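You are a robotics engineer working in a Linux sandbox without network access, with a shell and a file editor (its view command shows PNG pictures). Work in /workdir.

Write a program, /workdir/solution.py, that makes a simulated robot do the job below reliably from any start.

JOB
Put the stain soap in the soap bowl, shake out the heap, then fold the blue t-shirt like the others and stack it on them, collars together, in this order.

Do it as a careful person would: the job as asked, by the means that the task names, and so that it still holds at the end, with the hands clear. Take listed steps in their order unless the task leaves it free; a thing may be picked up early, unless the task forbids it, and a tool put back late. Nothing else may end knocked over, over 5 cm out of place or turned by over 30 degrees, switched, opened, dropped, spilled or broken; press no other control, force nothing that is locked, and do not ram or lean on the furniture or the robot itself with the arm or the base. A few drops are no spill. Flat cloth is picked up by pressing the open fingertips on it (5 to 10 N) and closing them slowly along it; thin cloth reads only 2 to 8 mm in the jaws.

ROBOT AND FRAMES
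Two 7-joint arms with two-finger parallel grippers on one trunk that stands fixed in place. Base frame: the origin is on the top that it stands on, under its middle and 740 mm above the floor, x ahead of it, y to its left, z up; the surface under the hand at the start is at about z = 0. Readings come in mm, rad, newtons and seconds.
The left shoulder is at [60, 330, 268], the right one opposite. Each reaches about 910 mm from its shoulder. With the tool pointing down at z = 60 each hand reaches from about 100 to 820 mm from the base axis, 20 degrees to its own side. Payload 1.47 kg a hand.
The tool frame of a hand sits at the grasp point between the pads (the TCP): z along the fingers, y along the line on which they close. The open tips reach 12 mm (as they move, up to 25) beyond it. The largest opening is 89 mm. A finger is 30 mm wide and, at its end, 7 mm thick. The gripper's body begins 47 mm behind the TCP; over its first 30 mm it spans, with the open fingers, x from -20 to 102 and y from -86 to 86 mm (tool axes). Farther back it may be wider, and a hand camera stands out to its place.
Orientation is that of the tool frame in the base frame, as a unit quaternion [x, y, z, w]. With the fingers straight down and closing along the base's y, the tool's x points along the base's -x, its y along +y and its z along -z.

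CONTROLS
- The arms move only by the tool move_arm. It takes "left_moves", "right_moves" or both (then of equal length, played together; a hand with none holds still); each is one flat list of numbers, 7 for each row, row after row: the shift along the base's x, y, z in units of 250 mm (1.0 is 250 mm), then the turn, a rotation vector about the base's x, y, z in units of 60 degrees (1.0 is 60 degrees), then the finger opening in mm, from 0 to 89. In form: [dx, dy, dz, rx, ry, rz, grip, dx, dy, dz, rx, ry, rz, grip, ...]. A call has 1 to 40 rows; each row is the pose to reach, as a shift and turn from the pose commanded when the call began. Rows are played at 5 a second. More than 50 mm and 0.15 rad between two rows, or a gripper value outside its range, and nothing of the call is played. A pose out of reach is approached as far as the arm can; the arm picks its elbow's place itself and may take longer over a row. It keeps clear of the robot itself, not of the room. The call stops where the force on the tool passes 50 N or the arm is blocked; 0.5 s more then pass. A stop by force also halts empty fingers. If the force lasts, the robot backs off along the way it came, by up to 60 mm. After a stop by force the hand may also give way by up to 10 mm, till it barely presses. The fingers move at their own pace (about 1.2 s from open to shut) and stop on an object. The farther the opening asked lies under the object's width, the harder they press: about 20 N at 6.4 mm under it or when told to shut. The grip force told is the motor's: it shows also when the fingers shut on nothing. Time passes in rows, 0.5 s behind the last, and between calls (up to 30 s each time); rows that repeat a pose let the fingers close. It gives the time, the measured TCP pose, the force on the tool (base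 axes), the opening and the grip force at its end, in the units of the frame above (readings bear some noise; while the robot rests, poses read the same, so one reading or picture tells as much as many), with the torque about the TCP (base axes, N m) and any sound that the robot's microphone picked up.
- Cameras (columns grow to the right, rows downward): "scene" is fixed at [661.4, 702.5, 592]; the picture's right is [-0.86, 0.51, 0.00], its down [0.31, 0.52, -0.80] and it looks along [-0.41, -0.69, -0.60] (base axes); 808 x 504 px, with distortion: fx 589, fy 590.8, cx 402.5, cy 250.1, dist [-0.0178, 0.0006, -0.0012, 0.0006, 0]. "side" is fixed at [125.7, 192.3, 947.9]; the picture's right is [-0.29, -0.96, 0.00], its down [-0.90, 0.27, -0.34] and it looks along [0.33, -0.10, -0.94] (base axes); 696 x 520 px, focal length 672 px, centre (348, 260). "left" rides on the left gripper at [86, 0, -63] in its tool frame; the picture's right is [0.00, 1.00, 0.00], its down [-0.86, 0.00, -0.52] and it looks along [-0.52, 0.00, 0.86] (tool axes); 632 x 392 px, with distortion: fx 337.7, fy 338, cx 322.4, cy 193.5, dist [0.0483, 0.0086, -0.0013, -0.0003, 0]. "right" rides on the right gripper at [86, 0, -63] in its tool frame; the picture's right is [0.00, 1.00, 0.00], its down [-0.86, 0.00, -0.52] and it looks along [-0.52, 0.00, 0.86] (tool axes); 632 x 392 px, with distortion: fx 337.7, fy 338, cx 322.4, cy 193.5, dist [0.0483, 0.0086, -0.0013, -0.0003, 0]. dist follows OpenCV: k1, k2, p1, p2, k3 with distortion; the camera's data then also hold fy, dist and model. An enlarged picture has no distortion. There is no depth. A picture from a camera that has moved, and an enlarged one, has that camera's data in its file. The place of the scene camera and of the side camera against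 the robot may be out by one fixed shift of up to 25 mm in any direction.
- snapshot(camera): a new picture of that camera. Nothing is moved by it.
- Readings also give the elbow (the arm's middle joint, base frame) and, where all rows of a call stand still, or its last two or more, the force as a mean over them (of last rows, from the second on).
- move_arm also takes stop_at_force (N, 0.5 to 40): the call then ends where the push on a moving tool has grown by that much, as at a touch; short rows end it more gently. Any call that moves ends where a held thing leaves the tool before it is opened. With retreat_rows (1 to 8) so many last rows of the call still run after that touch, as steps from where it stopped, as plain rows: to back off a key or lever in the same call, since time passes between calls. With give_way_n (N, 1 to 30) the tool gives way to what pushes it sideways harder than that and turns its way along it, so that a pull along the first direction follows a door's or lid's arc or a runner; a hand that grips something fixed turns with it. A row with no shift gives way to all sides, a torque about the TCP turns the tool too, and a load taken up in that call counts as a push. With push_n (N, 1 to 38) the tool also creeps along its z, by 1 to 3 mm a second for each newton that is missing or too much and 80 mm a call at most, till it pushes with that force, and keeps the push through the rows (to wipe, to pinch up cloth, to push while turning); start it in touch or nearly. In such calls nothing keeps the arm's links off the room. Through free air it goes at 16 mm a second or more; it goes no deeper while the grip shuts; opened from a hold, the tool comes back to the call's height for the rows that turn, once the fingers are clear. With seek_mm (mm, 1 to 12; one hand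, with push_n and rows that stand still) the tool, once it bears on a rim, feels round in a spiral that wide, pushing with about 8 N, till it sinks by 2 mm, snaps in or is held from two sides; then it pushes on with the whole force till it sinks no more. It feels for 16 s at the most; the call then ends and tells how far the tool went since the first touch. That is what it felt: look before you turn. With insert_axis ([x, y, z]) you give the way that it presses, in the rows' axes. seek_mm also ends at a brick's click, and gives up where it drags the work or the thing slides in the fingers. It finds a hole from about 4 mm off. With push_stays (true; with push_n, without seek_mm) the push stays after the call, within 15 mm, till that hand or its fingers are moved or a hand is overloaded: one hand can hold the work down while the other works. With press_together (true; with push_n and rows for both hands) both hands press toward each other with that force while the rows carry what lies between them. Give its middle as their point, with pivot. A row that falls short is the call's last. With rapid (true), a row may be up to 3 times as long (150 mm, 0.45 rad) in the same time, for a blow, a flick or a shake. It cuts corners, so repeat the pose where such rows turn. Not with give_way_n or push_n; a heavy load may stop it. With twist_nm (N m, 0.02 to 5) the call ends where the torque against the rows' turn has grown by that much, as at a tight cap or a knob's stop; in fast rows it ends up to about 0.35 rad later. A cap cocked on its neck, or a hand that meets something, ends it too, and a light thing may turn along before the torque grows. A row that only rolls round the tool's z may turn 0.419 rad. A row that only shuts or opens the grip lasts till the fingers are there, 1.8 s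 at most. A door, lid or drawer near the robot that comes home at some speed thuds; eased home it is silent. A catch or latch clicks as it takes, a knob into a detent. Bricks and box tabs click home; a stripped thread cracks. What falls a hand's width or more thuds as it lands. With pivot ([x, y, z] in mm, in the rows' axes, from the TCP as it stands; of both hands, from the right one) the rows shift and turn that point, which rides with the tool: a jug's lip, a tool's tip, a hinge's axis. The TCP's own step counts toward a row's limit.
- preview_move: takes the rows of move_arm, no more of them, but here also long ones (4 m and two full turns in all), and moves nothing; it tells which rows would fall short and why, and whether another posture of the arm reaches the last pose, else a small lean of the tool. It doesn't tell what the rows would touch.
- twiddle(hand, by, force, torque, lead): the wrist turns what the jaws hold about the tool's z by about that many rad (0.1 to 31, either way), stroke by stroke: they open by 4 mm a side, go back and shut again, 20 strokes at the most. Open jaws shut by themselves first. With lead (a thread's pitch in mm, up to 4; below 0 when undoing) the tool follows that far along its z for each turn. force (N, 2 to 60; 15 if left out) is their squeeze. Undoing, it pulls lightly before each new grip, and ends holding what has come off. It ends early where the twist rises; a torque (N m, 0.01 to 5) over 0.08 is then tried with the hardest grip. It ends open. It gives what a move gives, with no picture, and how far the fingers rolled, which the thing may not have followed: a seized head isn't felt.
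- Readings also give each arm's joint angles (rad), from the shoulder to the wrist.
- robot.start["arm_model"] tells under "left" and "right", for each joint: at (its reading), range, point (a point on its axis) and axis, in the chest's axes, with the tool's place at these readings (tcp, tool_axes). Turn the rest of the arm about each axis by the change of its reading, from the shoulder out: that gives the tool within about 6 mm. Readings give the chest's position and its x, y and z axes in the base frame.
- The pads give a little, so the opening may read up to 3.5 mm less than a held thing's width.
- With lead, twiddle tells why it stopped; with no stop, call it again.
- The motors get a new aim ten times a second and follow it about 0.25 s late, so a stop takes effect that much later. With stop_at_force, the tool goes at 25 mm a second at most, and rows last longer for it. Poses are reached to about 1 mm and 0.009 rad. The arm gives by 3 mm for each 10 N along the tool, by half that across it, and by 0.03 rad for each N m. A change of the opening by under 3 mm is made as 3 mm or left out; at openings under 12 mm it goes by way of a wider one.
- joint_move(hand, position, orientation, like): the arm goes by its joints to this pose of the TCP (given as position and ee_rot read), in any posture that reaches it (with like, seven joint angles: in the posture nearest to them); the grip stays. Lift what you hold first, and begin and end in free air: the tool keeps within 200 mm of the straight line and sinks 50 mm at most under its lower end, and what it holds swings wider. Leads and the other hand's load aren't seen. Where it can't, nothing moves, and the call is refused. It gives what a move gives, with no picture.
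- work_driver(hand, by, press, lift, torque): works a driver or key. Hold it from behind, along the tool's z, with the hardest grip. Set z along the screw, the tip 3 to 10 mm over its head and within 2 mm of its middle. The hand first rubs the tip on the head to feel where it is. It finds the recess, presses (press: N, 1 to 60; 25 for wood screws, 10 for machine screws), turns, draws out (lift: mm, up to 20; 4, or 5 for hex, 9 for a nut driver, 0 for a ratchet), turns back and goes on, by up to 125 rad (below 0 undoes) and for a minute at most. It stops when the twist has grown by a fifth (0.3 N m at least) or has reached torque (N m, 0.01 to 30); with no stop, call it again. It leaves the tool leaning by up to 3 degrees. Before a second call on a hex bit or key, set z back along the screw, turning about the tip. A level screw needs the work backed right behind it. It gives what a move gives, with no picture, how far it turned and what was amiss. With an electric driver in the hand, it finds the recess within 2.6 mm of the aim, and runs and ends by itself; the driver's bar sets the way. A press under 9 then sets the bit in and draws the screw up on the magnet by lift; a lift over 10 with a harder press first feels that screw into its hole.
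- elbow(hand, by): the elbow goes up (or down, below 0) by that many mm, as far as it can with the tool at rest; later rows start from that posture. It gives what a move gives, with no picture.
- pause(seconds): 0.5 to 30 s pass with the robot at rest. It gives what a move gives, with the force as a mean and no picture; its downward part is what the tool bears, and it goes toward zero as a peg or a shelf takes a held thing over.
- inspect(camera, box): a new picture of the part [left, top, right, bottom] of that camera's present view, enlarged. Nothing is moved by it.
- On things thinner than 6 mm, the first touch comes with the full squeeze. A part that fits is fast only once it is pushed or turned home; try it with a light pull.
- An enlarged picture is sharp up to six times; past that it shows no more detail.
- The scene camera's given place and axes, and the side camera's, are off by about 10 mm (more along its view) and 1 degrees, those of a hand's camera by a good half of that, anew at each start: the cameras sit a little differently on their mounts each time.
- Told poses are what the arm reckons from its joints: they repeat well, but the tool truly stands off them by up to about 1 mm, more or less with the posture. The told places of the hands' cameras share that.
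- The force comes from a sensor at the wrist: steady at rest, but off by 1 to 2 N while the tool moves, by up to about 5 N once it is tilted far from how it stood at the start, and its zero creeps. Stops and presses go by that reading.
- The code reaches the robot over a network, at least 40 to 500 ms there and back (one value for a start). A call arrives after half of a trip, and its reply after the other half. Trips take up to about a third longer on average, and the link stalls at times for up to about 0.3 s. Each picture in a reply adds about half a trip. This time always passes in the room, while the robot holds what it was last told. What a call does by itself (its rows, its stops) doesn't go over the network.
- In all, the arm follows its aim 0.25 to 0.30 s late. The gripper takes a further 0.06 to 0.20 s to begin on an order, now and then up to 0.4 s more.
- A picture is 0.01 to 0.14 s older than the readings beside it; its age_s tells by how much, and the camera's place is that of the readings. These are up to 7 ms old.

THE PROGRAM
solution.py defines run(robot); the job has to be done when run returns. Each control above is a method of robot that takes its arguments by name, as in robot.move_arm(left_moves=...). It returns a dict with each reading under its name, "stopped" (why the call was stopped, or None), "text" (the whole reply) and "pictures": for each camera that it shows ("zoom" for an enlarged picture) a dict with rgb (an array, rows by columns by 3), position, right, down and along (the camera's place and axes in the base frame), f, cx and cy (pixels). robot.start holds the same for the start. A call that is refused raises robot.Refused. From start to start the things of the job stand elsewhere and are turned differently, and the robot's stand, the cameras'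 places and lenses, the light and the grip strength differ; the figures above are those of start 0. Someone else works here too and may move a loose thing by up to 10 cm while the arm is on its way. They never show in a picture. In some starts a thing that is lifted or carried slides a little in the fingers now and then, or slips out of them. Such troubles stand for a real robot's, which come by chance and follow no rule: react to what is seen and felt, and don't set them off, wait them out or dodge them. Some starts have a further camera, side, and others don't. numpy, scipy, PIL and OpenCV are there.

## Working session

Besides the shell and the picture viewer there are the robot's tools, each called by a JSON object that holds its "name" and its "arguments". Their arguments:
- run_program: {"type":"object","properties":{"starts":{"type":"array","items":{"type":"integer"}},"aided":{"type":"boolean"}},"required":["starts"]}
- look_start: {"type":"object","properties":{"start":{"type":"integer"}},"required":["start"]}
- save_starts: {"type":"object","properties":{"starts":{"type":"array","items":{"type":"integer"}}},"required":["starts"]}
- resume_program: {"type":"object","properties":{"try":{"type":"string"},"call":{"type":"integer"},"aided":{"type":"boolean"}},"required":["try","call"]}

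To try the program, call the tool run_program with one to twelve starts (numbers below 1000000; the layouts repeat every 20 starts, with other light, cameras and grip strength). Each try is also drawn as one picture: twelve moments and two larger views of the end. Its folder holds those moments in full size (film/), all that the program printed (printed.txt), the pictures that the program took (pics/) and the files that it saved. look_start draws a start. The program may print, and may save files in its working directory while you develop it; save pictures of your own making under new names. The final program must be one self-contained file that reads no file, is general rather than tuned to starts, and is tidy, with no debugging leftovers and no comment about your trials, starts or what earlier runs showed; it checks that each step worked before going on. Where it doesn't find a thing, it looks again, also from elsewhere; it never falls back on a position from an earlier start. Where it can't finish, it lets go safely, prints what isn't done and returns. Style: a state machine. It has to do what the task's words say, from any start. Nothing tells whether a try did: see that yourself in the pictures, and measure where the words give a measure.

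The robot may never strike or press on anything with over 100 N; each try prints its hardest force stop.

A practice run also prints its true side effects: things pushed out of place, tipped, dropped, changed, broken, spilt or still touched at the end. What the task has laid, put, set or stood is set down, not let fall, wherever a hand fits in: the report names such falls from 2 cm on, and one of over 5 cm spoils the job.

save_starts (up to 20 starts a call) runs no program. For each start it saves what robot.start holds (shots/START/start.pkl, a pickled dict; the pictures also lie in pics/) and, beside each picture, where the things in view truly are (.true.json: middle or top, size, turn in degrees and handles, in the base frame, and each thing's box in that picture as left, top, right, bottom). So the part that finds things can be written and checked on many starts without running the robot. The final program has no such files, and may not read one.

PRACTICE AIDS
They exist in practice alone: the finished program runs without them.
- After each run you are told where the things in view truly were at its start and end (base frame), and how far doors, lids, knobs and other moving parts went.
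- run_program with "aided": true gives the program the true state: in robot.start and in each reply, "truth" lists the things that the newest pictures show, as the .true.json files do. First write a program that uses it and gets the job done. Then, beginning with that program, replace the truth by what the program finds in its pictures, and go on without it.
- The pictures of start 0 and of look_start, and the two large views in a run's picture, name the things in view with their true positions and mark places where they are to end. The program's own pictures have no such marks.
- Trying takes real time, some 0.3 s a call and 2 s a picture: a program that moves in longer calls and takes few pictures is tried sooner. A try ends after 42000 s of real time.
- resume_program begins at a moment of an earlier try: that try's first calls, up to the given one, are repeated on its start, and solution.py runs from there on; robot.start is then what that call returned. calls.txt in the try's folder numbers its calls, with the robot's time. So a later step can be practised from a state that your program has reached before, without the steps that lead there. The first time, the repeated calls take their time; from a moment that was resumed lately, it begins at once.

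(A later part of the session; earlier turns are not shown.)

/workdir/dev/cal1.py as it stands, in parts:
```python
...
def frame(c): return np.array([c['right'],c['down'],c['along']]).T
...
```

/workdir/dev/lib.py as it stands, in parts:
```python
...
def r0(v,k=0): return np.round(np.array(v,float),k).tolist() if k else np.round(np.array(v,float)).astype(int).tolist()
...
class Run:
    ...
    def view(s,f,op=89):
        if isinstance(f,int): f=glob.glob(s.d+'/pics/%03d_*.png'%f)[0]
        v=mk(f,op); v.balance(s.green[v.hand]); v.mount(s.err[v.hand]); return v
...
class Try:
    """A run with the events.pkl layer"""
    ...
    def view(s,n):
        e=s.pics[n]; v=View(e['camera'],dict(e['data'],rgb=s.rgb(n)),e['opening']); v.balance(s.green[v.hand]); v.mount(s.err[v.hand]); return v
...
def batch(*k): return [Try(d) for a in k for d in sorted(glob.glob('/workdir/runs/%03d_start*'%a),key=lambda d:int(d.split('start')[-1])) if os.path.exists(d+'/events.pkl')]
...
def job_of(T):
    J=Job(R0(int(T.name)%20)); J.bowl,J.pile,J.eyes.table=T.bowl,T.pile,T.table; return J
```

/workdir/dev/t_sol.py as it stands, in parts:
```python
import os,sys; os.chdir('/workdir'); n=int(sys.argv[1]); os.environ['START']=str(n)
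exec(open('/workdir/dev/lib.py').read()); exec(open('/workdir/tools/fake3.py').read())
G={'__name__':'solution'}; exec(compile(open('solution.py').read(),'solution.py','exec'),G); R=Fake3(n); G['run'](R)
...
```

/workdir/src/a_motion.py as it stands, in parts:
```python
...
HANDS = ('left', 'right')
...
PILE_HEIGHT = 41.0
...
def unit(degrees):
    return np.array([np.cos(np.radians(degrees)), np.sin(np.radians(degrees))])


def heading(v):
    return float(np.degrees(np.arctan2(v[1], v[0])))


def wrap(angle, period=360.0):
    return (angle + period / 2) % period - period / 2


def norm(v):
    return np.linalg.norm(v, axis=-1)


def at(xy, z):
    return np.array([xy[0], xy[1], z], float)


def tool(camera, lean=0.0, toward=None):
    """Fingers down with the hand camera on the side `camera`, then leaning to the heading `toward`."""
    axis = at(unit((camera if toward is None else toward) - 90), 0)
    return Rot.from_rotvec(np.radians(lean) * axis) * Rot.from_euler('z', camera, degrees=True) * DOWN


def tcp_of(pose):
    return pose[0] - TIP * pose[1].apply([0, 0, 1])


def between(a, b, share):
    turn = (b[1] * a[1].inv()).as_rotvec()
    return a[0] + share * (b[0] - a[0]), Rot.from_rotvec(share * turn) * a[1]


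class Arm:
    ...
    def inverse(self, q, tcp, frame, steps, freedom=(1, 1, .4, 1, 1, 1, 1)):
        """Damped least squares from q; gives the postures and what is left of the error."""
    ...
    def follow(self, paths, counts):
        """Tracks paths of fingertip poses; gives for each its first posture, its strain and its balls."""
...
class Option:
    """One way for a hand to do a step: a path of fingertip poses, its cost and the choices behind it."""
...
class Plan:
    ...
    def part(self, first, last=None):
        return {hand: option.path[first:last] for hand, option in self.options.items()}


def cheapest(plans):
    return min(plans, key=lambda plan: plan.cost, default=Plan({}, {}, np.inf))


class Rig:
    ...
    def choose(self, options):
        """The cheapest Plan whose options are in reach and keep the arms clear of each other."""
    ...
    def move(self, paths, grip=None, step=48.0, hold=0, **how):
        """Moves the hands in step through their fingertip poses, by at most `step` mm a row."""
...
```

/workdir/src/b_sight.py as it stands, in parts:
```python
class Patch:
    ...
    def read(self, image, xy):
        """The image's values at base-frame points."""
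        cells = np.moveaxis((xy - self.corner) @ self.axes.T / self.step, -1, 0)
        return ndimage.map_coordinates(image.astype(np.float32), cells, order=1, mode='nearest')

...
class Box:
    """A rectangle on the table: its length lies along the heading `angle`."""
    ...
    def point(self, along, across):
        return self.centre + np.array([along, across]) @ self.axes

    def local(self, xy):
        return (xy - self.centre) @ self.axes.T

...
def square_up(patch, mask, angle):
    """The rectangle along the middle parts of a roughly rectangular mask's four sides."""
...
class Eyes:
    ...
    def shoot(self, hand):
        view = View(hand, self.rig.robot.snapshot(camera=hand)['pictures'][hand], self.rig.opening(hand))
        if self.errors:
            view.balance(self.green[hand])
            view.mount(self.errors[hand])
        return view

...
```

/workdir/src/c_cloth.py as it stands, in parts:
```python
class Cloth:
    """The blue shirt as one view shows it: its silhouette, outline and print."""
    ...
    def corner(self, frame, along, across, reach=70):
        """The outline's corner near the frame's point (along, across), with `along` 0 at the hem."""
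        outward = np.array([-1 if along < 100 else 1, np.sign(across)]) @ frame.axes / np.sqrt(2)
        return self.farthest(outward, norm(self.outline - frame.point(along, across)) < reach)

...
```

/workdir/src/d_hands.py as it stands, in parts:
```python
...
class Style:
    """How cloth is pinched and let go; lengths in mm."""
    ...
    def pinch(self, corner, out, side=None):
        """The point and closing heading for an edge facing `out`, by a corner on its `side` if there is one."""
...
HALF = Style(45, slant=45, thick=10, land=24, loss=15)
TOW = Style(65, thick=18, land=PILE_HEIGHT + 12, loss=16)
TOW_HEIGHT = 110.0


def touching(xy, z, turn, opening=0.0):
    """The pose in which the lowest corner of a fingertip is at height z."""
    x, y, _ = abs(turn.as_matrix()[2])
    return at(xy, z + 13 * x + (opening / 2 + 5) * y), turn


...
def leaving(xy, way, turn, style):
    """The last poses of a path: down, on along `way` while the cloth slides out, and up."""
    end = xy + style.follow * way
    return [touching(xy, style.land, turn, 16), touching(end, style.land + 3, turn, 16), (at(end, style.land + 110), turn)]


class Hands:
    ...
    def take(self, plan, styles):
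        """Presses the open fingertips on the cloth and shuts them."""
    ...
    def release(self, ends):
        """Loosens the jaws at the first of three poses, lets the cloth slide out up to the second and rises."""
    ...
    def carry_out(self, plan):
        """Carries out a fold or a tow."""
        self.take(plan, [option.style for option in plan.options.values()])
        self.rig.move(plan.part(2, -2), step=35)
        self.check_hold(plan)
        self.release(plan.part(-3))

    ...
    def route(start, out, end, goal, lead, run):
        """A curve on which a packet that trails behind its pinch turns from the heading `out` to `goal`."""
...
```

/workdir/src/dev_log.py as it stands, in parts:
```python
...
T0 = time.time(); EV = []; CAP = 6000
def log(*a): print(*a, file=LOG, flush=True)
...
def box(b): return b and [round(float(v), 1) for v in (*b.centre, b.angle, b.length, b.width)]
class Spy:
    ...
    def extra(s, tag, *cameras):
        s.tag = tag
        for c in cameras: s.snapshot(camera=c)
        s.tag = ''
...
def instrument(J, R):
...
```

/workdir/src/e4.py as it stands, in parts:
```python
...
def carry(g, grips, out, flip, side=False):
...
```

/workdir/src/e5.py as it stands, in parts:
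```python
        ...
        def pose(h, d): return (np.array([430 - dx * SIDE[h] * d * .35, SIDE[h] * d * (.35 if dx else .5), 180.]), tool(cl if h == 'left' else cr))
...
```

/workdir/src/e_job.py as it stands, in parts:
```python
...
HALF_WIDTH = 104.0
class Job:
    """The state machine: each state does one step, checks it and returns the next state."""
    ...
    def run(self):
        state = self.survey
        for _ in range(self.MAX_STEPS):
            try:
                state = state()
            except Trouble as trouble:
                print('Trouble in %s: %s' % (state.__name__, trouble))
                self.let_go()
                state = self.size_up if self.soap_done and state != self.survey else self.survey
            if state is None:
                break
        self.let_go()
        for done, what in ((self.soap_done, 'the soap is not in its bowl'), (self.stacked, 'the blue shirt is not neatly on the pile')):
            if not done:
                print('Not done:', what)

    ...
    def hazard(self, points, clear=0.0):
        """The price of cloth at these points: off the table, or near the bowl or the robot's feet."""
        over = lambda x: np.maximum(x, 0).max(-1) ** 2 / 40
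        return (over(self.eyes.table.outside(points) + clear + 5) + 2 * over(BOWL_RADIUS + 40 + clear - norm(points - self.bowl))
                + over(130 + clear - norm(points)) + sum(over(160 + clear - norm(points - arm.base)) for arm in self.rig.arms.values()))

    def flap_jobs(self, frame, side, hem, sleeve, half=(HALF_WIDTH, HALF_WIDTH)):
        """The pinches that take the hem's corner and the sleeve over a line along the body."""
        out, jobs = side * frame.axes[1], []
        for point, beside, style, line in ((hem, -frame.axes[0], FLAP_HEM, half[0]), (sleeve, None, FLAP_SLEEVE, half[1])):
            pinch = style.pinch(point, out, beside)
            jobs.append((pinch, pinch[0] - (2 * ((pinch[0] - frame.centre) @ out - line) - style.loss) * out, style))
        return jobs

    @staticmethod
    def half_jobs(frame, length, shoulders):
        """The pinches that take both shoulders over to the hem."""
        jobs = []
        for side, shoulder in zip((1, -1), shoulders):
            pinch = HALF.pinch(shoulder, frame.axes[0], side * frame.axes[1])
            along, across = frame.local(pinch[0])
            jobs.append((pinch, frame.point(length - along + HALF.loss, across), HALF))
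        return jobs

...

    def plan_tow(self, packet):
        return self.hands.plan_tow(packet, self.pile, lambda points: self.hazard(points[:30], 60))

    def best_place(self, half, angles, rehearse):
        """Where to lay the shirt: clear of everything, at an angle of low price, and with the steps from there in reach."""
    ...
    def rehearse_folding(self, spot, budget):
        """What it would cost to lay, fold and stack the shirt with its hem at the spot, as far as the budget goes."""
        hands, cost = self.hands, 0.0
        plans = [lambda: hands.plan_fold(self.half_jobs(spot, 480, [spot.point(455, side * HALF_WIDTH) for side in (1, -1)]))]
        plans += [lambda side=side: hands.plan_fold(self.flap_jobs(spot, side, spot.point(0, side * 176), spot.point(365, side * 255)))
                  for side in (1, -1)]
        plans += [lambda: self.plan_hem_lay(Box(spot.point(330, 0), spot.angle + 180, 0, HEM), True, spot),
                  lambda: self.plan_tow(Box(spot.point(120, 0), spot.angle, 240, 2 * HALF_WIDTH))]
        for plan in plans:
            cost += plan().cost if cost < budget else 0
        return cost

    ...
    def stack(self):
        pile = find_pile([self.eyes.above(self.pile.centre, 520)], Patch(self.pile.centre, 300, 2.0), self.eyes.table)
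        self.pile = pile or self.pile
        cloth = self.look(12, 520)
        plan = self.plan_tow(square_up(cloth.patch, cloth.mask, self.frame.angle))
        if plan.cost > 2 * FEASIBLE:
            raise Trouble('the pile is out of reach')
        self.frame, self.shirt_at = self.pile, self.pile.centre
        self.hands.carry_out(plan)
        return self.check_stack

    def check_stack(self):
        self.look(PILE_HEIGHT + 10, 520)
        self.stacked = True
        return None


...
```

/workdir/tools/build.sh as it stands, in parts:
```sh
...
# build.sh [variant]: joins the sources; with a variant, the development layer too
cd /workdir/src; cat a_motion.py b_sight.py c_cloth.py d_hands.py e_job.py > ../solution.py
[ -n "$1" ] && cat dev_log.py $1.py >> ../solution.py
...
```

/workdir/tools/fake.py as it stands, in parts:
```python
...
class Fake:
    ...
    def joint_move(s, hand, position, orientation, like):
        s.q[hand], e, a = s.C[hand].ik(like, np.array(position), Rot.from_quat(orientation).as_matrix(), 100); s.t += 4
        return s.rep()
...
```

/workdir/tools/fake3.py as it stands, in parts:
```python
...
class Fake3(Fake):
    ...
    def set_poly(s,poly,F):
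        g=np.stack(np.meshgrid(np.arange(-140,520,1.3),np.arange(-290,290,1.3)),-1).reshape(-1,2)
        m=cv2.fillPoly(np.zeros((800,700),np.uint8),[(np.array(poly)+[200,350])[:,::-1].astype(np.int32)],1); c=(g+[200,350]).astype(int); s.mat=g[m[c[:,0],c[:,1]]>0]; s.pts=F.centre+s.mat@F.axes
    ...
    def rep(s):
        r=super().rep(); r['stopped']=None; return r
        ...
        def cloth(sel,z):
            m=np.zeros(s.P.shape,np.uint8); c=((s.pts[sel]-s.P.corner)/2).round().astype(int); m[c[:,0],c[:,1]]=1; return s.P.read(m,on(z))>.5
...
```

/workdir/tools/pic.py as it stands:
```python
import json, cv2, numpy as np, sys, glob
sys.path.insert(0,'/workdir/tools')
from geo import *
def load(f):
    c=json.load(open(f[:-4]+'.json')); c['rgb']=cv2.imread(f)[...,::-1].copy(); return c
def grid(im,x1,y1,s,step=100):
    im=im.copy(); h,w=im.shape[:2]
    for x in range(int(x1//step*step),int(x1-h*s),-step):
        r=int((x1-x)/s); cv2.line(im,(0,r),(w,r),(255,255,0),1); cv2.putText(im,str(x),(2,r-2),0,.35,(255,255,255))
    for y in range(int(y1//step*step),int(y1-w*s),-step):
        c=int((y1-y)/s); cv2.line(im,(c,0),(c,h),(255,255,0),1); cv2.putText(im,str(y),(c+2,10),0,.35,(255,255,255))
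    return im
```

View /workdir/view/a.png

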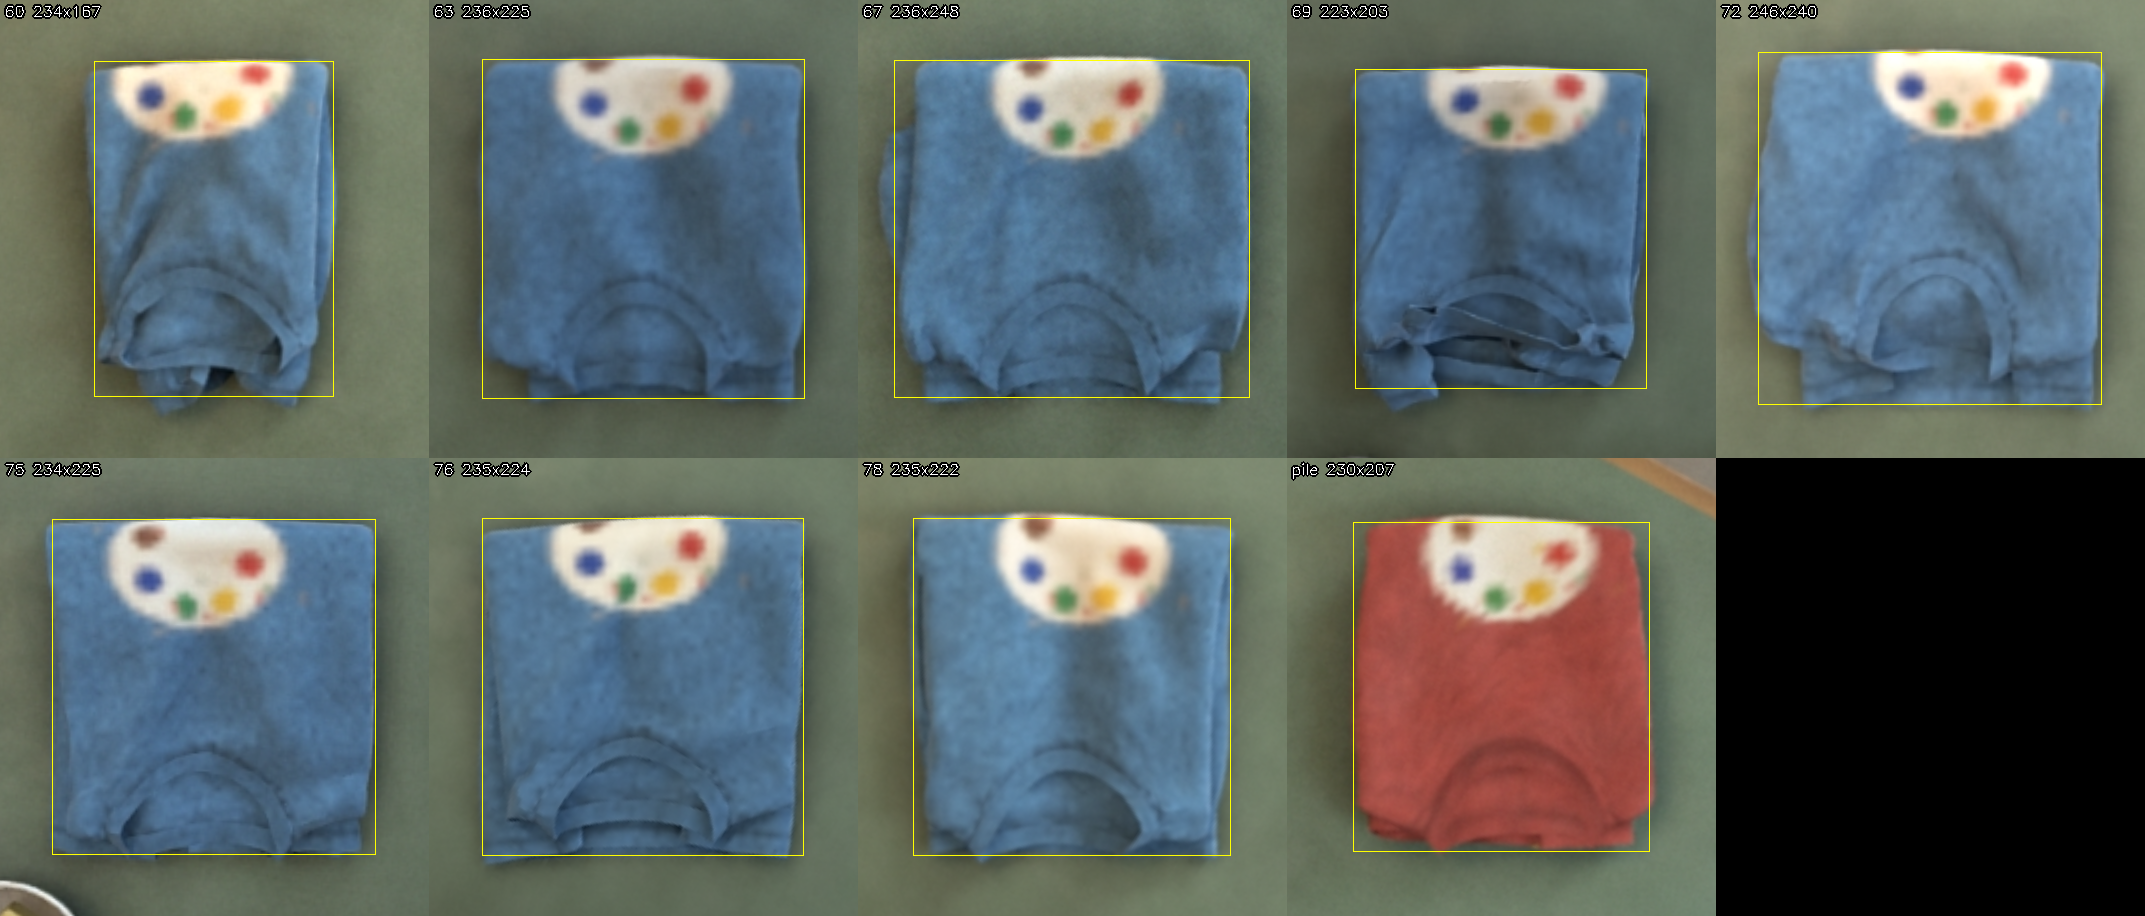

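```bash
cd /workdir; cp -r src src_011; python - <<'E'
s=open('src/d_hands.py').read()
s=s[:s.index("    @staticmethod\n    def route(")]+'''    def plan_carry(self, packet, corners, pile):
        """Hangs the packet from the corners at its collar end and lays it on the pile, fold first.

        Where the pile's far edge is out of reach, the packet hangs askew and touches down with one corner."""
        def options(hand, side, skew):
            out, found = packet.angle + side * 135, []
            start = corners[side] - (PACKET.bite / 2 - 7) * unit(out)
            along, across = packet.local(start) + [PACKET.loss, 0]
            end, last_out = pile.point(along, across), pile.angle + side * 135

            def hung(share, rise=0.0):
                ahead = unit(pile.angle + skew * share)
                length = share * max((pile.point(packet.length / 2, k * packet.width / 2) - end) @ ahead for k in (1, -1))
                return at(end + length * ahead + share * OVERSHOOT * pile.axes[0], PILE_HEIGHT + length + rise + 24 * (1 - share))

            def held(place, flip, lean, give):
                off = wrap(heading(place[:2] - self.rig.arms[hand].base) - last_out - 180)
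                return tool(last_out + flip, lean, last_out + 180 + np.clip(off, -give, give))

            length = packet.length / 2 - along
            for flip, far, near, give in itertools.product((90, -90), (20, 45, 60, 72), (20, 35, 50, 60), (0, 25, 60, 180)):
                first, last = tool(out + flip, SCOOP, out + 180), held(end, flip, near, give)
                lifted = at(start + length * packet.axes[0], length + 30), tool(out + flip, 20, out + 180)
                path = [(at(start, 140), first), touching(start, 0, first), (at(start, 45), first), lifted]
                path += [(place, held(place, flip, lean, give))
                         for place, lean in ((hung(1, 45), far), (hung(1), far), (hung(.5), (far + near) / 2))]
                path.insert(4, ((path[3][0] + path[4][0]) / 2 + [0, 0, 30], between(path[3], path[4], .5)[1]))
                found.append(Option(path + leaving(end, unit(last_out), last, PACKET),
                                    (far + near) / 40 + give ** .5 / 2 + abs(skew) / 3, style=PACKET, way=(skew, flip, far, near, give)))
            return found

        bases = [arm.base for arm in self.rig.arms.values()]
        sides = (1, -1) if abs(wrap(pile.angle)) < 60 else (-1, 1)
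        toward = max(zip(bases, sides), key=lambda pair: norm(pile.centre - pair[0]))[1]
        return cheapest(self.rig.choose({hand: options(hand, side, toward * skew) for hand, side in zip(HANDS, sides)})
                        for skew in SKEWS)
'''
s=s.replace('''TOW = Style(65, thick=18, land=PILE_HEIGHT + 12, loss=16)
TOW_HEIGHT = 110.0
''','''PACKET = Style(70, thick=18, land=PILE_HEIGHT + 24, loss=12)
SCOOP, OVERSHOOT, SKEWS = 10.0, 0.0, (0, 8, 16, 24)
''').replace("Carries out a fold or a tow.","Carries out a fold or a carry.")
open('src/d_hands.py','w').write(s)
s=open('src/e_job.py').read()
s=s.replace('''    def plan_tow(self, packet):
        return self.hands.plan_tow(packet, self.pile, lambda points: self.hazard(points[:30], 60))

''','')
s=s.replace('''True, spot),
                  lambda: self.plan_tow(Box(spot.point(120, 0), spot.angle, 240, 2 * HALF_WIDTH))]''','''True, spot)]''')
s=s.replace('''        plan = self.plan_tow(square_up(cloth.patch, cloth.mask, self.frame.angle))
''','''        packet = square_up(cloth.patch, cloth.mask, self.frame.angle)
        corners = {side: cloth.corner(packet, -packet.length / 2, side * packet.width / 2) for side in (1, -1)}
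        plan = self.hands.plan_carry(packet, corners, self.pile)
''')
open('src/e_job.py','w').write(s)
E
cat > dev/t_carry.py <<'E'
exec(open('/workdir/dev/lib.py').read())
for T in sorted(batch(9,10),key=lambda T:int(T.name)%20):
    i=int(T.name)%20
    if str(i) not in sys.argv[1:]: continue
    J=job_of(T); P=Box((310,-20),0,236,215) if i not in(2,12) else Box((410,-90),90,236,215); t=time.time()
    p=J.hands.plan_carry(P,{s:P.point(-115,s*100) for s in(1,-1)},T.pile)
    print(i,'%.0fs'%(time.time()-t),r0([*T.pile.centre,T.pile.angle]),'cost',r0(p.cost),{h[0]:(o.way,r0(o.path[6][0])) for h,o in p.options.items()},flush=True)
E
export OMP_NUM_THREADS=1; python dev/t_carry.py 0 1 2 3 4 5 6 7 8 9 > /tmp/p1.txt 2>&1 & python dev/t_carry.py 10 11 12 13 14 15 16 17 18 19 > /tmp/p2.txt 2>&1; wait; cat /tmp/p1.txt /tmp/p2.txt; grep -n "STATE stack" runs/011_start63/log.txt; sed -n 120,135p runs/011_start63/calls.txt | cut -c1-150;  sed -n '/STATE fold_half/,/STATE stack/p' runs/011_start63/log.txt | cut -c1-170
```

```text
0 1s [482, -266, -11] cost 21 {'l': ((0, 90, 45, 20, 0), [614, -210, 242]), 'r': ((0, 90, 20, 20, 0), [583, -367, 242])}
1 1s [520, -167, -3] cost 20 {'l': ((0, 90, 20, 20, 0), [642, -93, 242]), 'r': ((0, 90, 20, 20, 0), [634, -253, 242])}
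2 1s [801, 226, 87] cost 1239 {'l': ((24, 90, 20, 20, 60), [784, 381, 301]), 'r': ((24, -90, 72, 35, 25), [647, 329, 236])}
3 1s [521, -513, 6] cost 38 {'l': ((16, 90, 72, 50, 25), [617, -367, 242]), 'r': ((16, 90, 20, 20, 0), [674, -510, 286])}
4 1s [477, -320, -18] cost 24 {'l': ((0, 90, 45, 20, 0), [614, -281, 242]), 'r': ((0, 90, 20, 20, 0), [563, -433, 242])}
5 1s [492, -532, 23] cost 39 {'l': ((0, 90, 60, 50, 60), [569, -412, 242]), 'r': ((0, 90, 20, 20, 0), [632, -559, 242])}
6 1s [478, -395, -11] cost 22 {'l': ((0, 90, 60, 20, 0), [610, -339, 242]), 'r': ((0, 90, 20, 20, 0), [578, -497, 242])}
7 1s [431, -472, 20] cost 29 {'l': ((0, -90, 45, 60, 60), [515, -356, 242]), 'r': ((0, 90, 20, 20, 0), [569, -507, 242])}
8 1s [481, -516, -13] cost 42 {'l': ((24, -90, 72, 35, 25), [609, -382, 236]), 'r': ((24, 90, 20, 20, 0), [637, -526, 301])}
9 1s [479, -443, -18] cost 33 {'l': ((8, -90, 72, 20, 25), [625, -377, 244]), 'r': ((8, 90, 20, 20, 0), [596, -534, 266])}
10 1s [485, -384, 7] cost 21 {'l': ((0, -90, 45, 20, 0), [592, -290, 242]), 'r': ((0, 90, 20, 20, 0), [611, -450, 242])}
11 1s [513, -505, 11] cost 34 {'l': ((8, 90, 60, 35, 25), [607, -375, 244]), 'r': ((8, 90, 20, 20, 0), [659, -525, 266])}
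12 1s [835, 186, 98] cost 293 {'l': ((8, 90, 60, 60, 180), [864, 331, 266]), 'r': ((8, 90, 72, 60, 0), [711, 287, 244])}
13 1s [476, -526, -6] cost 41 {'l': ((16, 90, 72, 35, 25), [600, -403, 242]), 'r': ((16, 90, 20, 20, 0), [627, -555, 286])}
14 1s [436, -477, -11] cost 27 {'l': ((8, -90, 60, 20, 0), [572, -394, 244]), 'r': ((8, 90, 20, 20, 0), [564, -552, 266])}
15 1s [508, -482, 14] cost 27 {'l': ((0, -90, 60, 35, 60), [602, -375, 242]), 'r': ((0, 90, 20, 20, 0), [642, -531, 242])}
16 1s [508, -198, -20] cost 23 {'l': ((0, -90, 45, 20, 0), [647, -164, 242]), 'r': ((0, -90, 20, 20, 0), [590, -314, 242])}
17 1s [510, -367, -15] cost 21 {'l': ((0, -90, 60, 20, 0), [645, -321, 242]), 'r': ((0, 90, 20, 20, 0), [602, -476, 242])}
18 1s [446, -241, 28] cost 20 {'l': ((0, 90, 20, 20, 0), [512, -114, 242]), 'r': ((0, 90, 20, 20, 0), [588, -256, 242])}
19 1s [509, -407, -14] cost 26 {'l': ((0, -90, 72, 20, 25), [643, -358, 242]), 'r': ((0, 90, 20, 20, 0), [604, -513, 242])}
148:STATE stack n 125 t 275.1 real 3858 12:59:06
120 266.4 s move_arm
121 270.8 s move_arm
122 271.1 s snapshot
123 271.5 s snapshot
124 272.0 s snapshot
125 275.1 s move_arm
126 278.2 s joint_move
127 281.7 s joint_move
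128 283.7 s move_arm
129 285.6 s joint_move
130 285.8 s snapshot
131 288.9 s joint_move
132 289.2 s snapshot
133 291.4 s move_arm
134 293.2 s joint_move
135 294.7 s move_arm
STATE fold_half n 114 t 248.5 real 3323 12:50:11
take cost 13.8 {'left': ([609, 40, 3], 142, 15, '->', [220, -10, 27], ''), 'right': ([630, -125, 0], 52, 0, '->', [242, -175, 28], '')}
  115 joint_move t 252.1 real 10   R [326, -388, 404] 88.4 [-0.2, 0.1, -0.2]   | q [-0.2, -0.8, -0.0, 2.2, 0.0, 1.5, -0.0]
  116 move_arm t 253.9 real 5 1  L [326, 390, 404] 45.2 [-0.1, 0.3, -0.4] R [326, -388, 404] 45.2 [-0.2, 0.1, -0.1]   | q [-0.2, -0.8, -0.0, 2.2, 0.0, 1.5, -0.0] [-0.2, -
  117 joint_move t 258.2 real 12   L [606, 44, 153] 45.2 [-0.6, 0.6, -0.1]   | q [0.5, 0.4, -0.0, 1.8, 0.1, 0.7, 2.9]
  118 joint_move t 260.8 real 8   R [631, -124, 154] 45.2 [-0.3, 0.1, 0.0]   | q [0.3, 0.5, 0.0, 1.5, -0.0, 1.1, -0.6]
  119 move_arm t 262.4 real 17 3  L [605, 44, 41] 45.2 [-0.3, 0.3, -0.1] R [630, -125, 38] 45.2 [-0.2, 0.1, -0.1]   | q [0.5, 0.6, 0.0, 1.9, 0.1, 0.4, 2.9] [0.3, 0.7, 0.0
  120 move_arm t 266.4 real 139 7 {'push_n': 7} L [609, 36, 31] 4.8 [-1.6, -3.2, 7.1] R [631, -122, 29] 4.8 [-1.6, 2.5, 6.6]   | q [0.5, 0.6, 0.0, 1.9, 0.1, 0.4, 2.9] [0.
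  121 move_arm t 270.8 real 190 18  L [224, -2, 45] 4.4 [0.5, -1.9, 0.1] R [248, -183, 46] 4.4 [0.1, 2.6, 0.6]   | q [0.7, 0.0, 0.4, 2.7, 0.6, 0.4, 1.4] [0.4, -0.3, 0.1, 
  122 snapshot t 0.0 real 15 scene held {'own_corners': [[185, -149, 19], [196, -101, 11], [314, -44, 16], [349, -116, 5]], 'neck': [214, -94, 42], 'lies_open': 0.28, 'to
  123 snapshot t 0.0 real 21 left held {'own_corners': [[185, -149, 19], [196, -101, 11], [314, -44, 16], [349, -116, 5]], 'neck': [214, -94, 42], 'lies_open': 0.28, 'top
  124 snapshot t 0.0 real 23 right held {'own_corners': [[185, -149, 19], [196, -101, 11], [314, -44, 16], [349, -116, 5]], 'neck': [214, -94, 42], 'lies_open': 0.28, 'to
  125 move_arm t 275.1 real 94 7  L [179, -7, 151] 29.6 [-0.2, 0.0, -0.2] R [203, -189, 151] 29.6 [-0.4, -0.2, 0.3]   | q [0.7, -0.4, 0.4, 2.7, 0.5, 0.8, 1.7] [0.3, -0.8,
STATE stack n 125 t 275.1 real 3858 12:59:06
```

```bash
cd /workdir; cat > src/dev_resume.py <<'E'
def resumed(robot, d):
    """A Job with the calibration of an earlier try"""
    R = Spy(robot); n = int(d.split('start')[-1])
    R.start = R.last = {**pickle.load(open('/workdir/shots/%d/start.pkl' % (n % 20), 'rb')), **robot.start}
    J = Job(R); E = pickle.load(open('/workdir/runs/%s/events.pkl' % d, 'rb')); c = [e for e in E if e['kind'] == 'calib'][-1]; EV.append(c)
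    B = lambda b: Box(b[:2], *b[2:]); s = [e for e in E if e['kind'] == 'spot'][-1]
    J.eyes.green, J.eyes.errors, J.eyes.table, J.bowl, J.pile, J.soap_done = c['green'], c['errors'], B(c['table']), c['bowl'], B(c['pile']), True
    J.spot, J.rough_spot = B(s['box']), B(s['rough']); J.frame = J.spot; J.shirt_at = J.spot.point(200, 0); instrument(J, R)
    return J, R
def stepwise(J, R, stops):
    """Splits carry_out for pictures"""
    def carry_out(plan):
        H = J.hands; log('ways', {h: getattr(o, 'way', None) for h, o in plan.options.items()})
        H.take(plan, [o.style for o in plan.options.values()]); R.extra('pinch', *plan.hands); first = 2
        for k in stops:
            J.rig.move(plan.part(first, k + 1), step=35); first = k + 1; R.extra('at%d' % k, 'scene', *plan.hands)
        J.rig.move(plan.part(first, -2), step=35); R.extra('held', *plan.hands); H.release(plan.part(-3))
    J.hands.carry_out = carry_out
def run(robot):
    try: experiment(robot)
    except Exception: log(traceback.format_exc()); print('crash')
    log('END real %.0f' % (time.time() - T0))
E
cat > src/x1.py <<'E'
def experiment(robot):
    J, R = resumed(robot, '011_start63'); stepwise(J, R, (3, 5))
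    R.state = 'stack'; cloth = J.cloth = Cloth(J.eyes.shoot('right' if J.rig.pose['right'][0][2] > J.rig.pose['left'][0][2] else 'left'), J.eyes.table, 20)
    packet = square_up(cloth.patch, cloth.mask, J.frame.angle)
    corners = {side: cloth.corner(packet, -packet.length / 2, side * packet.width / 2) for side in (1, -1)}
    log(box(packet), corners); plan = J.hands.plan_carry(packet, corners, J.pile)
    J.hands.carry_out(plan); J.frame, J.shirt_at = J.pile, J.pile.centre; J.check_stack()
E
cat > tools/xbuild.sh <<'E'
#!/bin/sh
cd /workdir/src; cat a_motion.py b_sight.py c_cloth.py d_hands.py e_job.py dev_log.py dev_resume.py $1.py > ../solution.py; python -m py_compile ../solution.py && wc -l ../solution.py
E
chmod +x tools/xbuild.sh; tools/xbuild.sh x1; sed -n '/STATE stack/,/STATE check_stack/p' runs/011_start63/log.txt | cut -c1-150 | head -9; cat > /tmp/tx.py <<'E'
import os,sys; os.chdir('/workdir'); n=int(sys.argv[1]); os.environ['START']=str(n)
exec(open('/workdir/dev/lib.py').read()); exec(open('/workdir/tools/fake3.py').read())
G={'__name__':'solution'}; exec(compile(open('solution.py').read(),'solution.py','exec'),G); R=Fake3(n)
R.set_poly([(0,105),(236,105),(236,-105),(0,-105)],Box((195,-100),8,0,0)); R.stage='packet'; R.motif=np.zeros(len(R.pts),bool)
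R.joint_move(hand='right',position=[250,-150,500],orientation=tool(0,31).as_quat().tolist(),like=[.5,-.3,0,2,0,1.5,0]); R.start={**R.start,**R.rep()}
G['run'](R)
E
python /tmp/tx.py 63
```

```text
1360 ../solution.py
STATE stack n 125 t 275.1 real 3858 12:59:06
  126 joint_move t 278.2 real 9   L [326, 390, 404] 29.6 [-0.4, 0.2, -0.4]   | q [-0.2, -0.8, -0.0, 2.2, 0.0, 1.5, -0.0]
  127 joint_move t 281.7 real 10   R [326, -389, 404] 29.6 [-0.5, 0.2, -0.4]   | q [-0.2, -0.8, -0.0, 2.2, 0.0, 1.5, -0.0]
  128 move_arm t 283.7 real 5 1  R [326, -389, 404] 88.8 [-0.3, 0.3, -0.5]   | q [-0.2, -0.8, -0.0, 2.2, 0.0, 1.5, -0.0]
  129 joint_move t 285.6 real 6   R [480, -512, 422] 88.8 [-0.6, 0.8, -0.4]   | q [-0.5, -0.4, -0.0, 2.1, 0.3, 1.0, -0.6]
  130 snapshot t 0.0 real 3 right  {'own_corners': [[182, -143, 13], [194, -103, 12], [315, -45, 16], [349, -116, 5]], 'neck': [186, -95, 18], 'lies_o
  131 joint_move t 288.9 real 9   R [258, -94, 422] 88.8 [-0.3, 0.4, -0.3]   | q [1.2, -0.8, 0.0, 2.3, -0.5, 1.4, 1.1]
  132 snapshot t 0.0 real 2 right  {'own_corners': [[182, -143, 13], [194, -103, 12], [315, -45, 16], [349, -116, 5]], 'neck': [186, -95, 18], 'lies_o
take cost 5.4 {'right': ([304, -180, 0], 7, 0, '->', [529, -589, 53], -90)}
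[318.1, -89.4, 7.9, 227.6, 202.9] {1: array([193.69064999,  -5.9890862 ]), -1: array([ 221.86922142, -203.25694334])}
ways {'left': (16, 90, 72, 50, 0), 'right': (16, 90, 20, 20, 0)}
take cost 389.1 {'left': ([216, -23, 1], -127, 10, '->', [433, -440, 75], ''), 'right': ([239, -181, 1], -37, 10, '->', [450, -599, 69], '')}
   fake: packet
STATE check_stack n 22 t 35.2 real 2 14:37:27
END real 3
```

```bash
cd /workdir; cat >> dev/lib.py <<'E'
def explain(J,plan):
    paths={h:o.path for h,o in plan.options.items()}; n=len(next(iter(paths.values()))); B={}
    for h,p in paths.items():
        arm=J.rig.arms[h]; q0,st,b=arm.follow([p],[4]*(n-1)); B[h]=b[0]; print(h,'strain',r0(st,1),'own',r0(plan.options[h].cost,1),getattr(plan.options[h],'way',''))
        q=q0
        for k in range(n):
            for sh in ((1,) if k==0 else (.25,.5,.75,1)):
                P=p[0] if k==0 else between(p[k-1],p[k],sh); q,e=arm.inverse(q,tcp_of(P)[None],P[1].as_matrix()[None],6)
            print('   ',k,r0(p[k][0]),r0(q[0],2),r0(e,3),r0(arm.follow([p[:k+1]],[4]*k)[1],1))
    if len(B)==2:
        a,b=B['left'],B['right']; d=norm(a[:,:,None,:3]-b[:,None,:,:3])-a[:,:,None,3]-b[:,None,:,3]
        print('gap',[(r0(x.min()),*map(int,np.unravel_index(x.argmin(),x.shape))) for x in d[::4]])
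E
cat > /tmp/e1.py <<'E'
exec(open('/workdir/dev/lib.py').read())
T=Try('63'); J=job_of(T); c=Cloth(T.view(132),T.table,20); P=square_up(c.patch,c.mask,10)
corners = {side: c.corner(P, -P.length / 2, side * P.width / 2) for side in (1, -1)}; print(r0([*P.centre,P.angle,P.length,P.width]),{k:r0(P.local(v)) for k,v in corners.items()})
p=J.hands.plan_carry(P,corners,T.pile); print(p.cost); explain(J,p)
E
python /tmp/e1.py
```

```text
[294, -86, 7, 233, 221] {1: [-101, 92], -1: [-117, -103]}
1037.111927582051
left strain [9.3] own 10.9 (16, 90, 72, 50, 25)
    0 [205, -23, 140] [1.22, -0.32, 0.0, 2.61, -0.14, 0.71, -0.92] [0.0] [0.0]
    1 [205, -23, 1] [1.17, 0.1, -0.0, 2.69, -0.4, 0.21, -0.69] [0.0] [4.8]
    2 [205, -23, 45] [1.18, -0.06, 0.02, 2.7, -0.24, 0.37, -0.82] [0.0] [4.8]
    3 [389, -2, 215] [0.94, -0.27, -0.13, 2.4, -0.13, 0.66, -1.34] [0.0] [4.8]
    4 [505, -189, 275] [0.98, 0.21, -0.12, 1.98, 0.03, 0.16, -1.4] [0.0] [5.9]
    5 [620, -376, 275] [0.91, 1.04, 0.01, 0.99, 0.14, -0.15, -1.49] [0.0] [8.9]
    6 [620, -376, 230] [0.9, 1.12, 0.04, 0.98, 0.12, -0.22, -1.5] [0.0] [9.0]
    7 [536, -424, 147] [1.04, 1.16, -0.01, 0.98, 0.21, -0.07, -1.43] [0.0] [9.1]
    8 [445, -447, 78] [1.17, 1.16, -0.07, 1.04, 0.25, 0.07, -1.32] [0.0] [9.3]
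    9 [410, -418, 81] [1.2, 0.99, -0.05, 1.36, 0.27, -0.08, -1.34] [0.0] [9.3]
    10 [410, -418, 175] [1.25, 0.82, -0.12, 1.39, 0.26, 0.07, -1.31] [0.0] [9.3]
right strain [966.0] own 7.0 (16, 90, 45, 20, 0)
    0 [207, -179, 140] [0.77, -1.25, -0.0, 3.09, 0.02, 1.13, 1.43] [0.0] [5.1]
    1 [207, -179, 1] [0.79, -0.78, -0.0, 3.16, 0.05, 0.39, 1.41] [0.451] [966.0]
    2 [207, -179, 45] [0.77, -1.09, 0.01, 3.16, 0.04, 0.74, 1.42] [0.339] [966.0]
    3 [407, -156, 231] [0.58, -0.56, -0.19, 2.57, 0.09, 0.81, 1.02] [0.0] [966.0]
    4 [541, -334, 312] [0.39, -0.28, -0.56, 2.13, 0.41, 1.0, 0.33] [0.0] [966.0]
    5 [674, -511, 333] [-0.06, 0.52, -0.75, 1.31, 1.13, 1.56, -0.16] [0.0] [966.0]
    6 [674, -511, 288] [-0.03, 0.53, -0.75, 1.41, 1.14, 1.48, -0.24] [0.0] [966.0]
    7 [555, -576, 166] [0.0, 0.42, -0.81, 1.81, 0.93, 1.27, -0.5] [0.0] [966.0]
    8 [445, -603, 69] [0.05, 0.36, -0.86, 2.16, 0.78, 0.96, -0.63] [0.0] [966.0]
    9 [417, -638, 72] [-0.04, 0.38, -0.88, 2.12, 0.77, 1.01, -0.71] [0.0] [966.0]
    10 [417, -638, 175] [0.03, 0.14, -0.95, 2.04, 0.5, 1.16, -0.47] [0.0] [966.0]
gap [(60, 22, 18), (56, 19, 24), (64, 19, 24), (87, 19, 19), (134, 19, 19), (148, 24, 24), (148, 24, 24), (143, 24, 24), (130, 24, 19), (110, 14, 2), (114, 14, 3)]
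```

```bash
cd /workdir; python - <<'E'
s=open('src/d_hands.py').read()
s=s[:s.index("    def plan_carry(")]+'''    @staticmethod
    def scoops(packet, corner, side):
        """Ways to pinch all layers at a corner of the collar end: the point, the outward heading, the tool and a cost."""
        for (slant, price), (tilt, lean, cost), flip in itertools.product(((45, 0), (0, 4)), SCOOPS, (90, -90)):
            style = Style(PACKET.bite, slant)
            point, out = style.pinch(corner, -packet.axes[0], side * packet.axes[1])
            if slant:
                point = corner - (style.bite / 2 - 7) * unit(out)
            turn = Rot.from_rotvec(np.radians(lean) * at(unit(out), 0)) * tool(out + flip, tilt, out + 180)
            yield point, out, flip, turn, price + cost

    def plan_carry(self, packet, corners, pile):
        """Hangs the packet from the corners at its collar end and lays it on the pile, fold first.

        Where the pile's far edge is out of reach, the packet hangs askew and touches down with one corner."""
        def options(hand, side, skew):
            found, base = [], self.rig.arms[hand].base
            for (start, out, flip, first, cost), extra, give in itertools.product(self.scoops(packet, corners[side], side), (0, 15), (0, 25, 60, 180)):
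                along, across = packet.local(start) + [PACKET.loss, 0]
                end, last_out, length = pile.point(along, across), out + pile.angle - packet.angle, packet.length / 2 - along

                def held(place):
                    off = wrap(heading(place[:2] - base) - last_out - 180)
                    lean = np.clip((norm(place[:2] - base) - 665) / 3.2 + extra, 15, 72)
                    return place, tool(last_out + flip, lean, last_out + 180 + np.clip(off, -give, give))

                def hung(share, rise):
                    ahead = unit(pile.angle + skew * share)
                    hanging = share * max((pile.point(packet.length / 2, k * packet.width / 2) - end) @ ahead for k in (1, -1))
                    return held(at(end + hanging * ahead + share * OVERSHOOT * pile.axes[0], PILE_HEIGHT + hanging + rise))

                lifted, over = (at(start + length * packet.axes[0], length + 30), tool(out + flip, 20, out + 180)), hung(1, 45)
                middle = between(lifted, over, .5)
                path = [(at(start, 140), first), touching(start, 0, first), (at(start + 15 * packet.axes[0], 45), first), lifted,
                        (middle[0] + [0, 0, 30], middle[1]), over, hung(1, 0), hung(.5, 12)]
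                found.append(Option(path + leaving(end, unit(last_out), held(end)[1], PACKET), cost + extra / 15 + give ** .5 / 2 + abs(skew) / 3,
                                    style=PACKET, way=(skew, round(wrap(out - packet.angle)), flip, cost, extra, give)))
            return found

        bases = [arm.base for arm in self.rig.arms.values()]
        sides = (1, -1) if abs(wrap(pile.angle)) < 60 else (-1, 1)
        toward = max(zip(bases, sides), key=lambda pair: norm(pile.centre - pair[0]))[1]
        return cheapest(self.rig.choose({hand: options(hand, side, toward * skew) for hand, side in zip(HANDS, sides)})
                        for skew in SKEWS)
'''
s=s.replace("SCOOP, OVERSHOOT, SKEWS = 10.0, 0.0, (0, 8, 16, 24)","OVERSHOOT, SKEWS = 0.0, (0, 8, 16, 24)\nSCOOPS = ((9, 0, 0), (0, 0, 6), (6, 20, 6), (6, -20, 6), (0, 20, 10), (0, -20, 10))")
open('src/d_hands.py','w').write(s)
E
python /tmp/e1.py; python -c "
import pickle; print(pickle.load(open('shots/3/start.pkl','rb'))['arm_model']['right']['range'])"
```

```text
[294, -86, 7, 233, 221] {1: [-101, 92], -1: [-117, -103]}
37.16528614747148
left strain [11.4] own 7.8 (16, 135, 90, 0, 0, 25)
    0 [205, -23, 140] [1.22, -0.31, 0.0, 2.59, -0.12, 0.73, -0.93] [0.0] [0.0]
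    1 [205, -23, 1] [1.17, 0.1, -0.0, 2.69, -0.33, 0.23, -0.75] [0.0] [4.4]
    2 [220, -22, 45] [1.15, -0.05, 0.01, 2.67, -0.2, 0.38, -0.9] [0.0] [4.4]
    3 [389, -2, 215] [0.94, -0.27, -0.12, 2.4, -0.13, 0.66, -1.34] [0.0] [4.4]
    4 [505, -189, 275] [0.97, 0.21, -0.11, 1.98, 0.02, 0.16, -1.39] [0.0] [5.9]
    5 [620, -376, 275] [0.91, 1.04, 0.01, 0.99, 0.12, -0.15, -1.48] [0.0] [8.9]
    6 [620, -376, 230] [0.9, 1.12, 0.03, 0.99, 0.11, -0.22, -1.48] [0.0] [9.0]
    7 [536, -424, 147] [0.99, 1.24, 0.09, 0.99, 0.11, -0.33, -1.43] [0.0] [9.0]
    8 [445, -447, 80] [1.08, 1.22, 0.11, 1.13, 0.18, -0.31, -1.39] [0.0] [11.4]
    9 [410, -418, 83] [1.1, 1.07, 0.12, 1.42, 0.19, -0.46, -1.39] [0.0] [11.4]
    10 [410, -418, 175] [1.13, 0.86, 0.08, 1.5, 0.27, -0.33, -1.42] [0.0] [11.4]
right strain [0.0] own 17.8 (16, -135, 90, 10, 0, 25)
    0 [207, -179, 140] [0.45, -0.79, -0.01, 2.88, 0.32, 1.23, 0.97] [0.0] [0.0]
    1 [207, -179, 4] [0.58, -0.29, -0.03, 3.03, 0.58, 0.61, 0.7] [0.0] [0.0]
    2 [222, -178, 45] [0.5, -0.44, -0.03, 2.98, 0.43, 0.8, 0.81] [0.0] [0.0]
    3 [407, -156, 231] [0.39, -0.55, -0.01, 2.57, 0.23, 0.83, 0.92] [0.0] [0.0]
    4 [541, -334, 312] [0.12, -0.19, -0.21, 2.0, 0.19, 1.12, 0.52] [0.0] [0.0]
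    5 [674, -511, 333] [-0.15, 0.45, -0.31, 1.15, 0.34, 1.39, 0.23] [0.0] [0.0]
    6 [674, -511, 288] [-0.13, 0.43, -0.31, 1.32, 0.34, 1.26, 0.2] [0.0] [0.0]
    7 [555, -576, 166] [-0.23, 0.21, -0.34, 1.95, 0.38, 0.88, -0.1] [0.0] [0.0]
    8 [445, -603, 69] [-0.34, 0.17, -0.36, 2.31, 0.52, 0.63, -0.42] [0.0] [0.0]
    9 [417, -638, 72] [-0.42, 0.17, -0.38, 2.29, 0.51, 0.68, -0.51] [0.0] [0.0]
    10 [417, -638, 175] [-0.42, -0.02, -0.4, 2.19, 0.3, 0.92, -0.32] [0.0] [0.0]
gap [(73, 19, 19), (73, 19, 19), (73, 19, 19), (87, 19, 19), (116, 19, 19), (143, 24, 24), (143, 24, 24), (135, 24, 19), (120, 24, 19), (110, 14, 1), (109, 14, 3)]
[[-3.05433, 3.05433], [-2.02458, 2.05949], [-3.05433, 3.05433], [-0.05236, 3.15905], [-3.05433, 3.05433], [-1.65806, 3.10669], [-3.05433, 3.05433]]
```

```bash
cd /workdir; tools/xbuild.sh x1; python /tmp/tx.py 63
```

```text
1369 ../solution.py
[318.1, -89.4, 7.9, 227.6, 202.9] {1: array([193.69064999,  -5.9890862 ]), -1: array([ 221.86922142, -203.25694334])}
ways {'left': (16, 135, -90, 0, 0, 25), 'right': (16, -135, 90, 6, 0, 0)}
take cost 27.7 {'left': ([216, -23, 1], 53, 9, '->', [433, -440, 80], ''), 'right': ([239, -181, 5], -37, 21, '->', [450, -599, 68], '')}
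   fake: packet
STATE check_stack n 22 t 35.2 real 3 14:38:47
END real 3
```

{"name": "resume_program", "arguments": {"try": "011_start63", "call": 131, "aided": true}}

```text
start 63: the program ran to its end; ended at 337 s after 26 calls; force stops 0; side effects: none; picture: runs/012_start63/film.png
truly, at the start (base frame, mm): stain soap middle [445.0, -253.0, 13.0], turned -134.0 degrees; bowl top [241.0, 173.0, 5.0], turned 150.0 degrees; blue painting t-shirt middle [516.0, -132.0, 35.0], its own corners (two of the hem, then the upper outer ends) [[597.0, -136.0, 2.0], [521.0, -155.0, 1.0], [499.0, -34.0, 1.0], [578.0, -205.0, 3.0]], the middle of its top edge [423.0, -81.0, 2.0], 17% lying open; soap bowl middle [241.0, 173.0, 18.0], turned 150.0 degrees
truly, at the end (base frame, mm): stain soap middle [244.0, 174.0, 18.0], turned -135.0 degrees; bowl top [241.0, 173.0, 5.0], turned 150.0 degrees; blue painting t-shirt middle [545.0, -529.0, 58.0], its own corners (two of the hem, then the upper outer ends) [[413.0, -576.0, 42.0], [634.0, -602.0, 22.0], [541.0, -446.0, 54.0], [574.0, -560.0, 57.0]], the middle of its top edge [408.0, -537.0, 43.0], 32% lying open; small canvas middle [380.0, 570.0, 129.0], turned -3.0 degrees; folded red t-shirt middle [520.0, -512.0, 31.0], turned 97.0 degrees; folded yellow t-shirt middle [510.0, -514.0, 10.0], turned 96.0 degrees
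```

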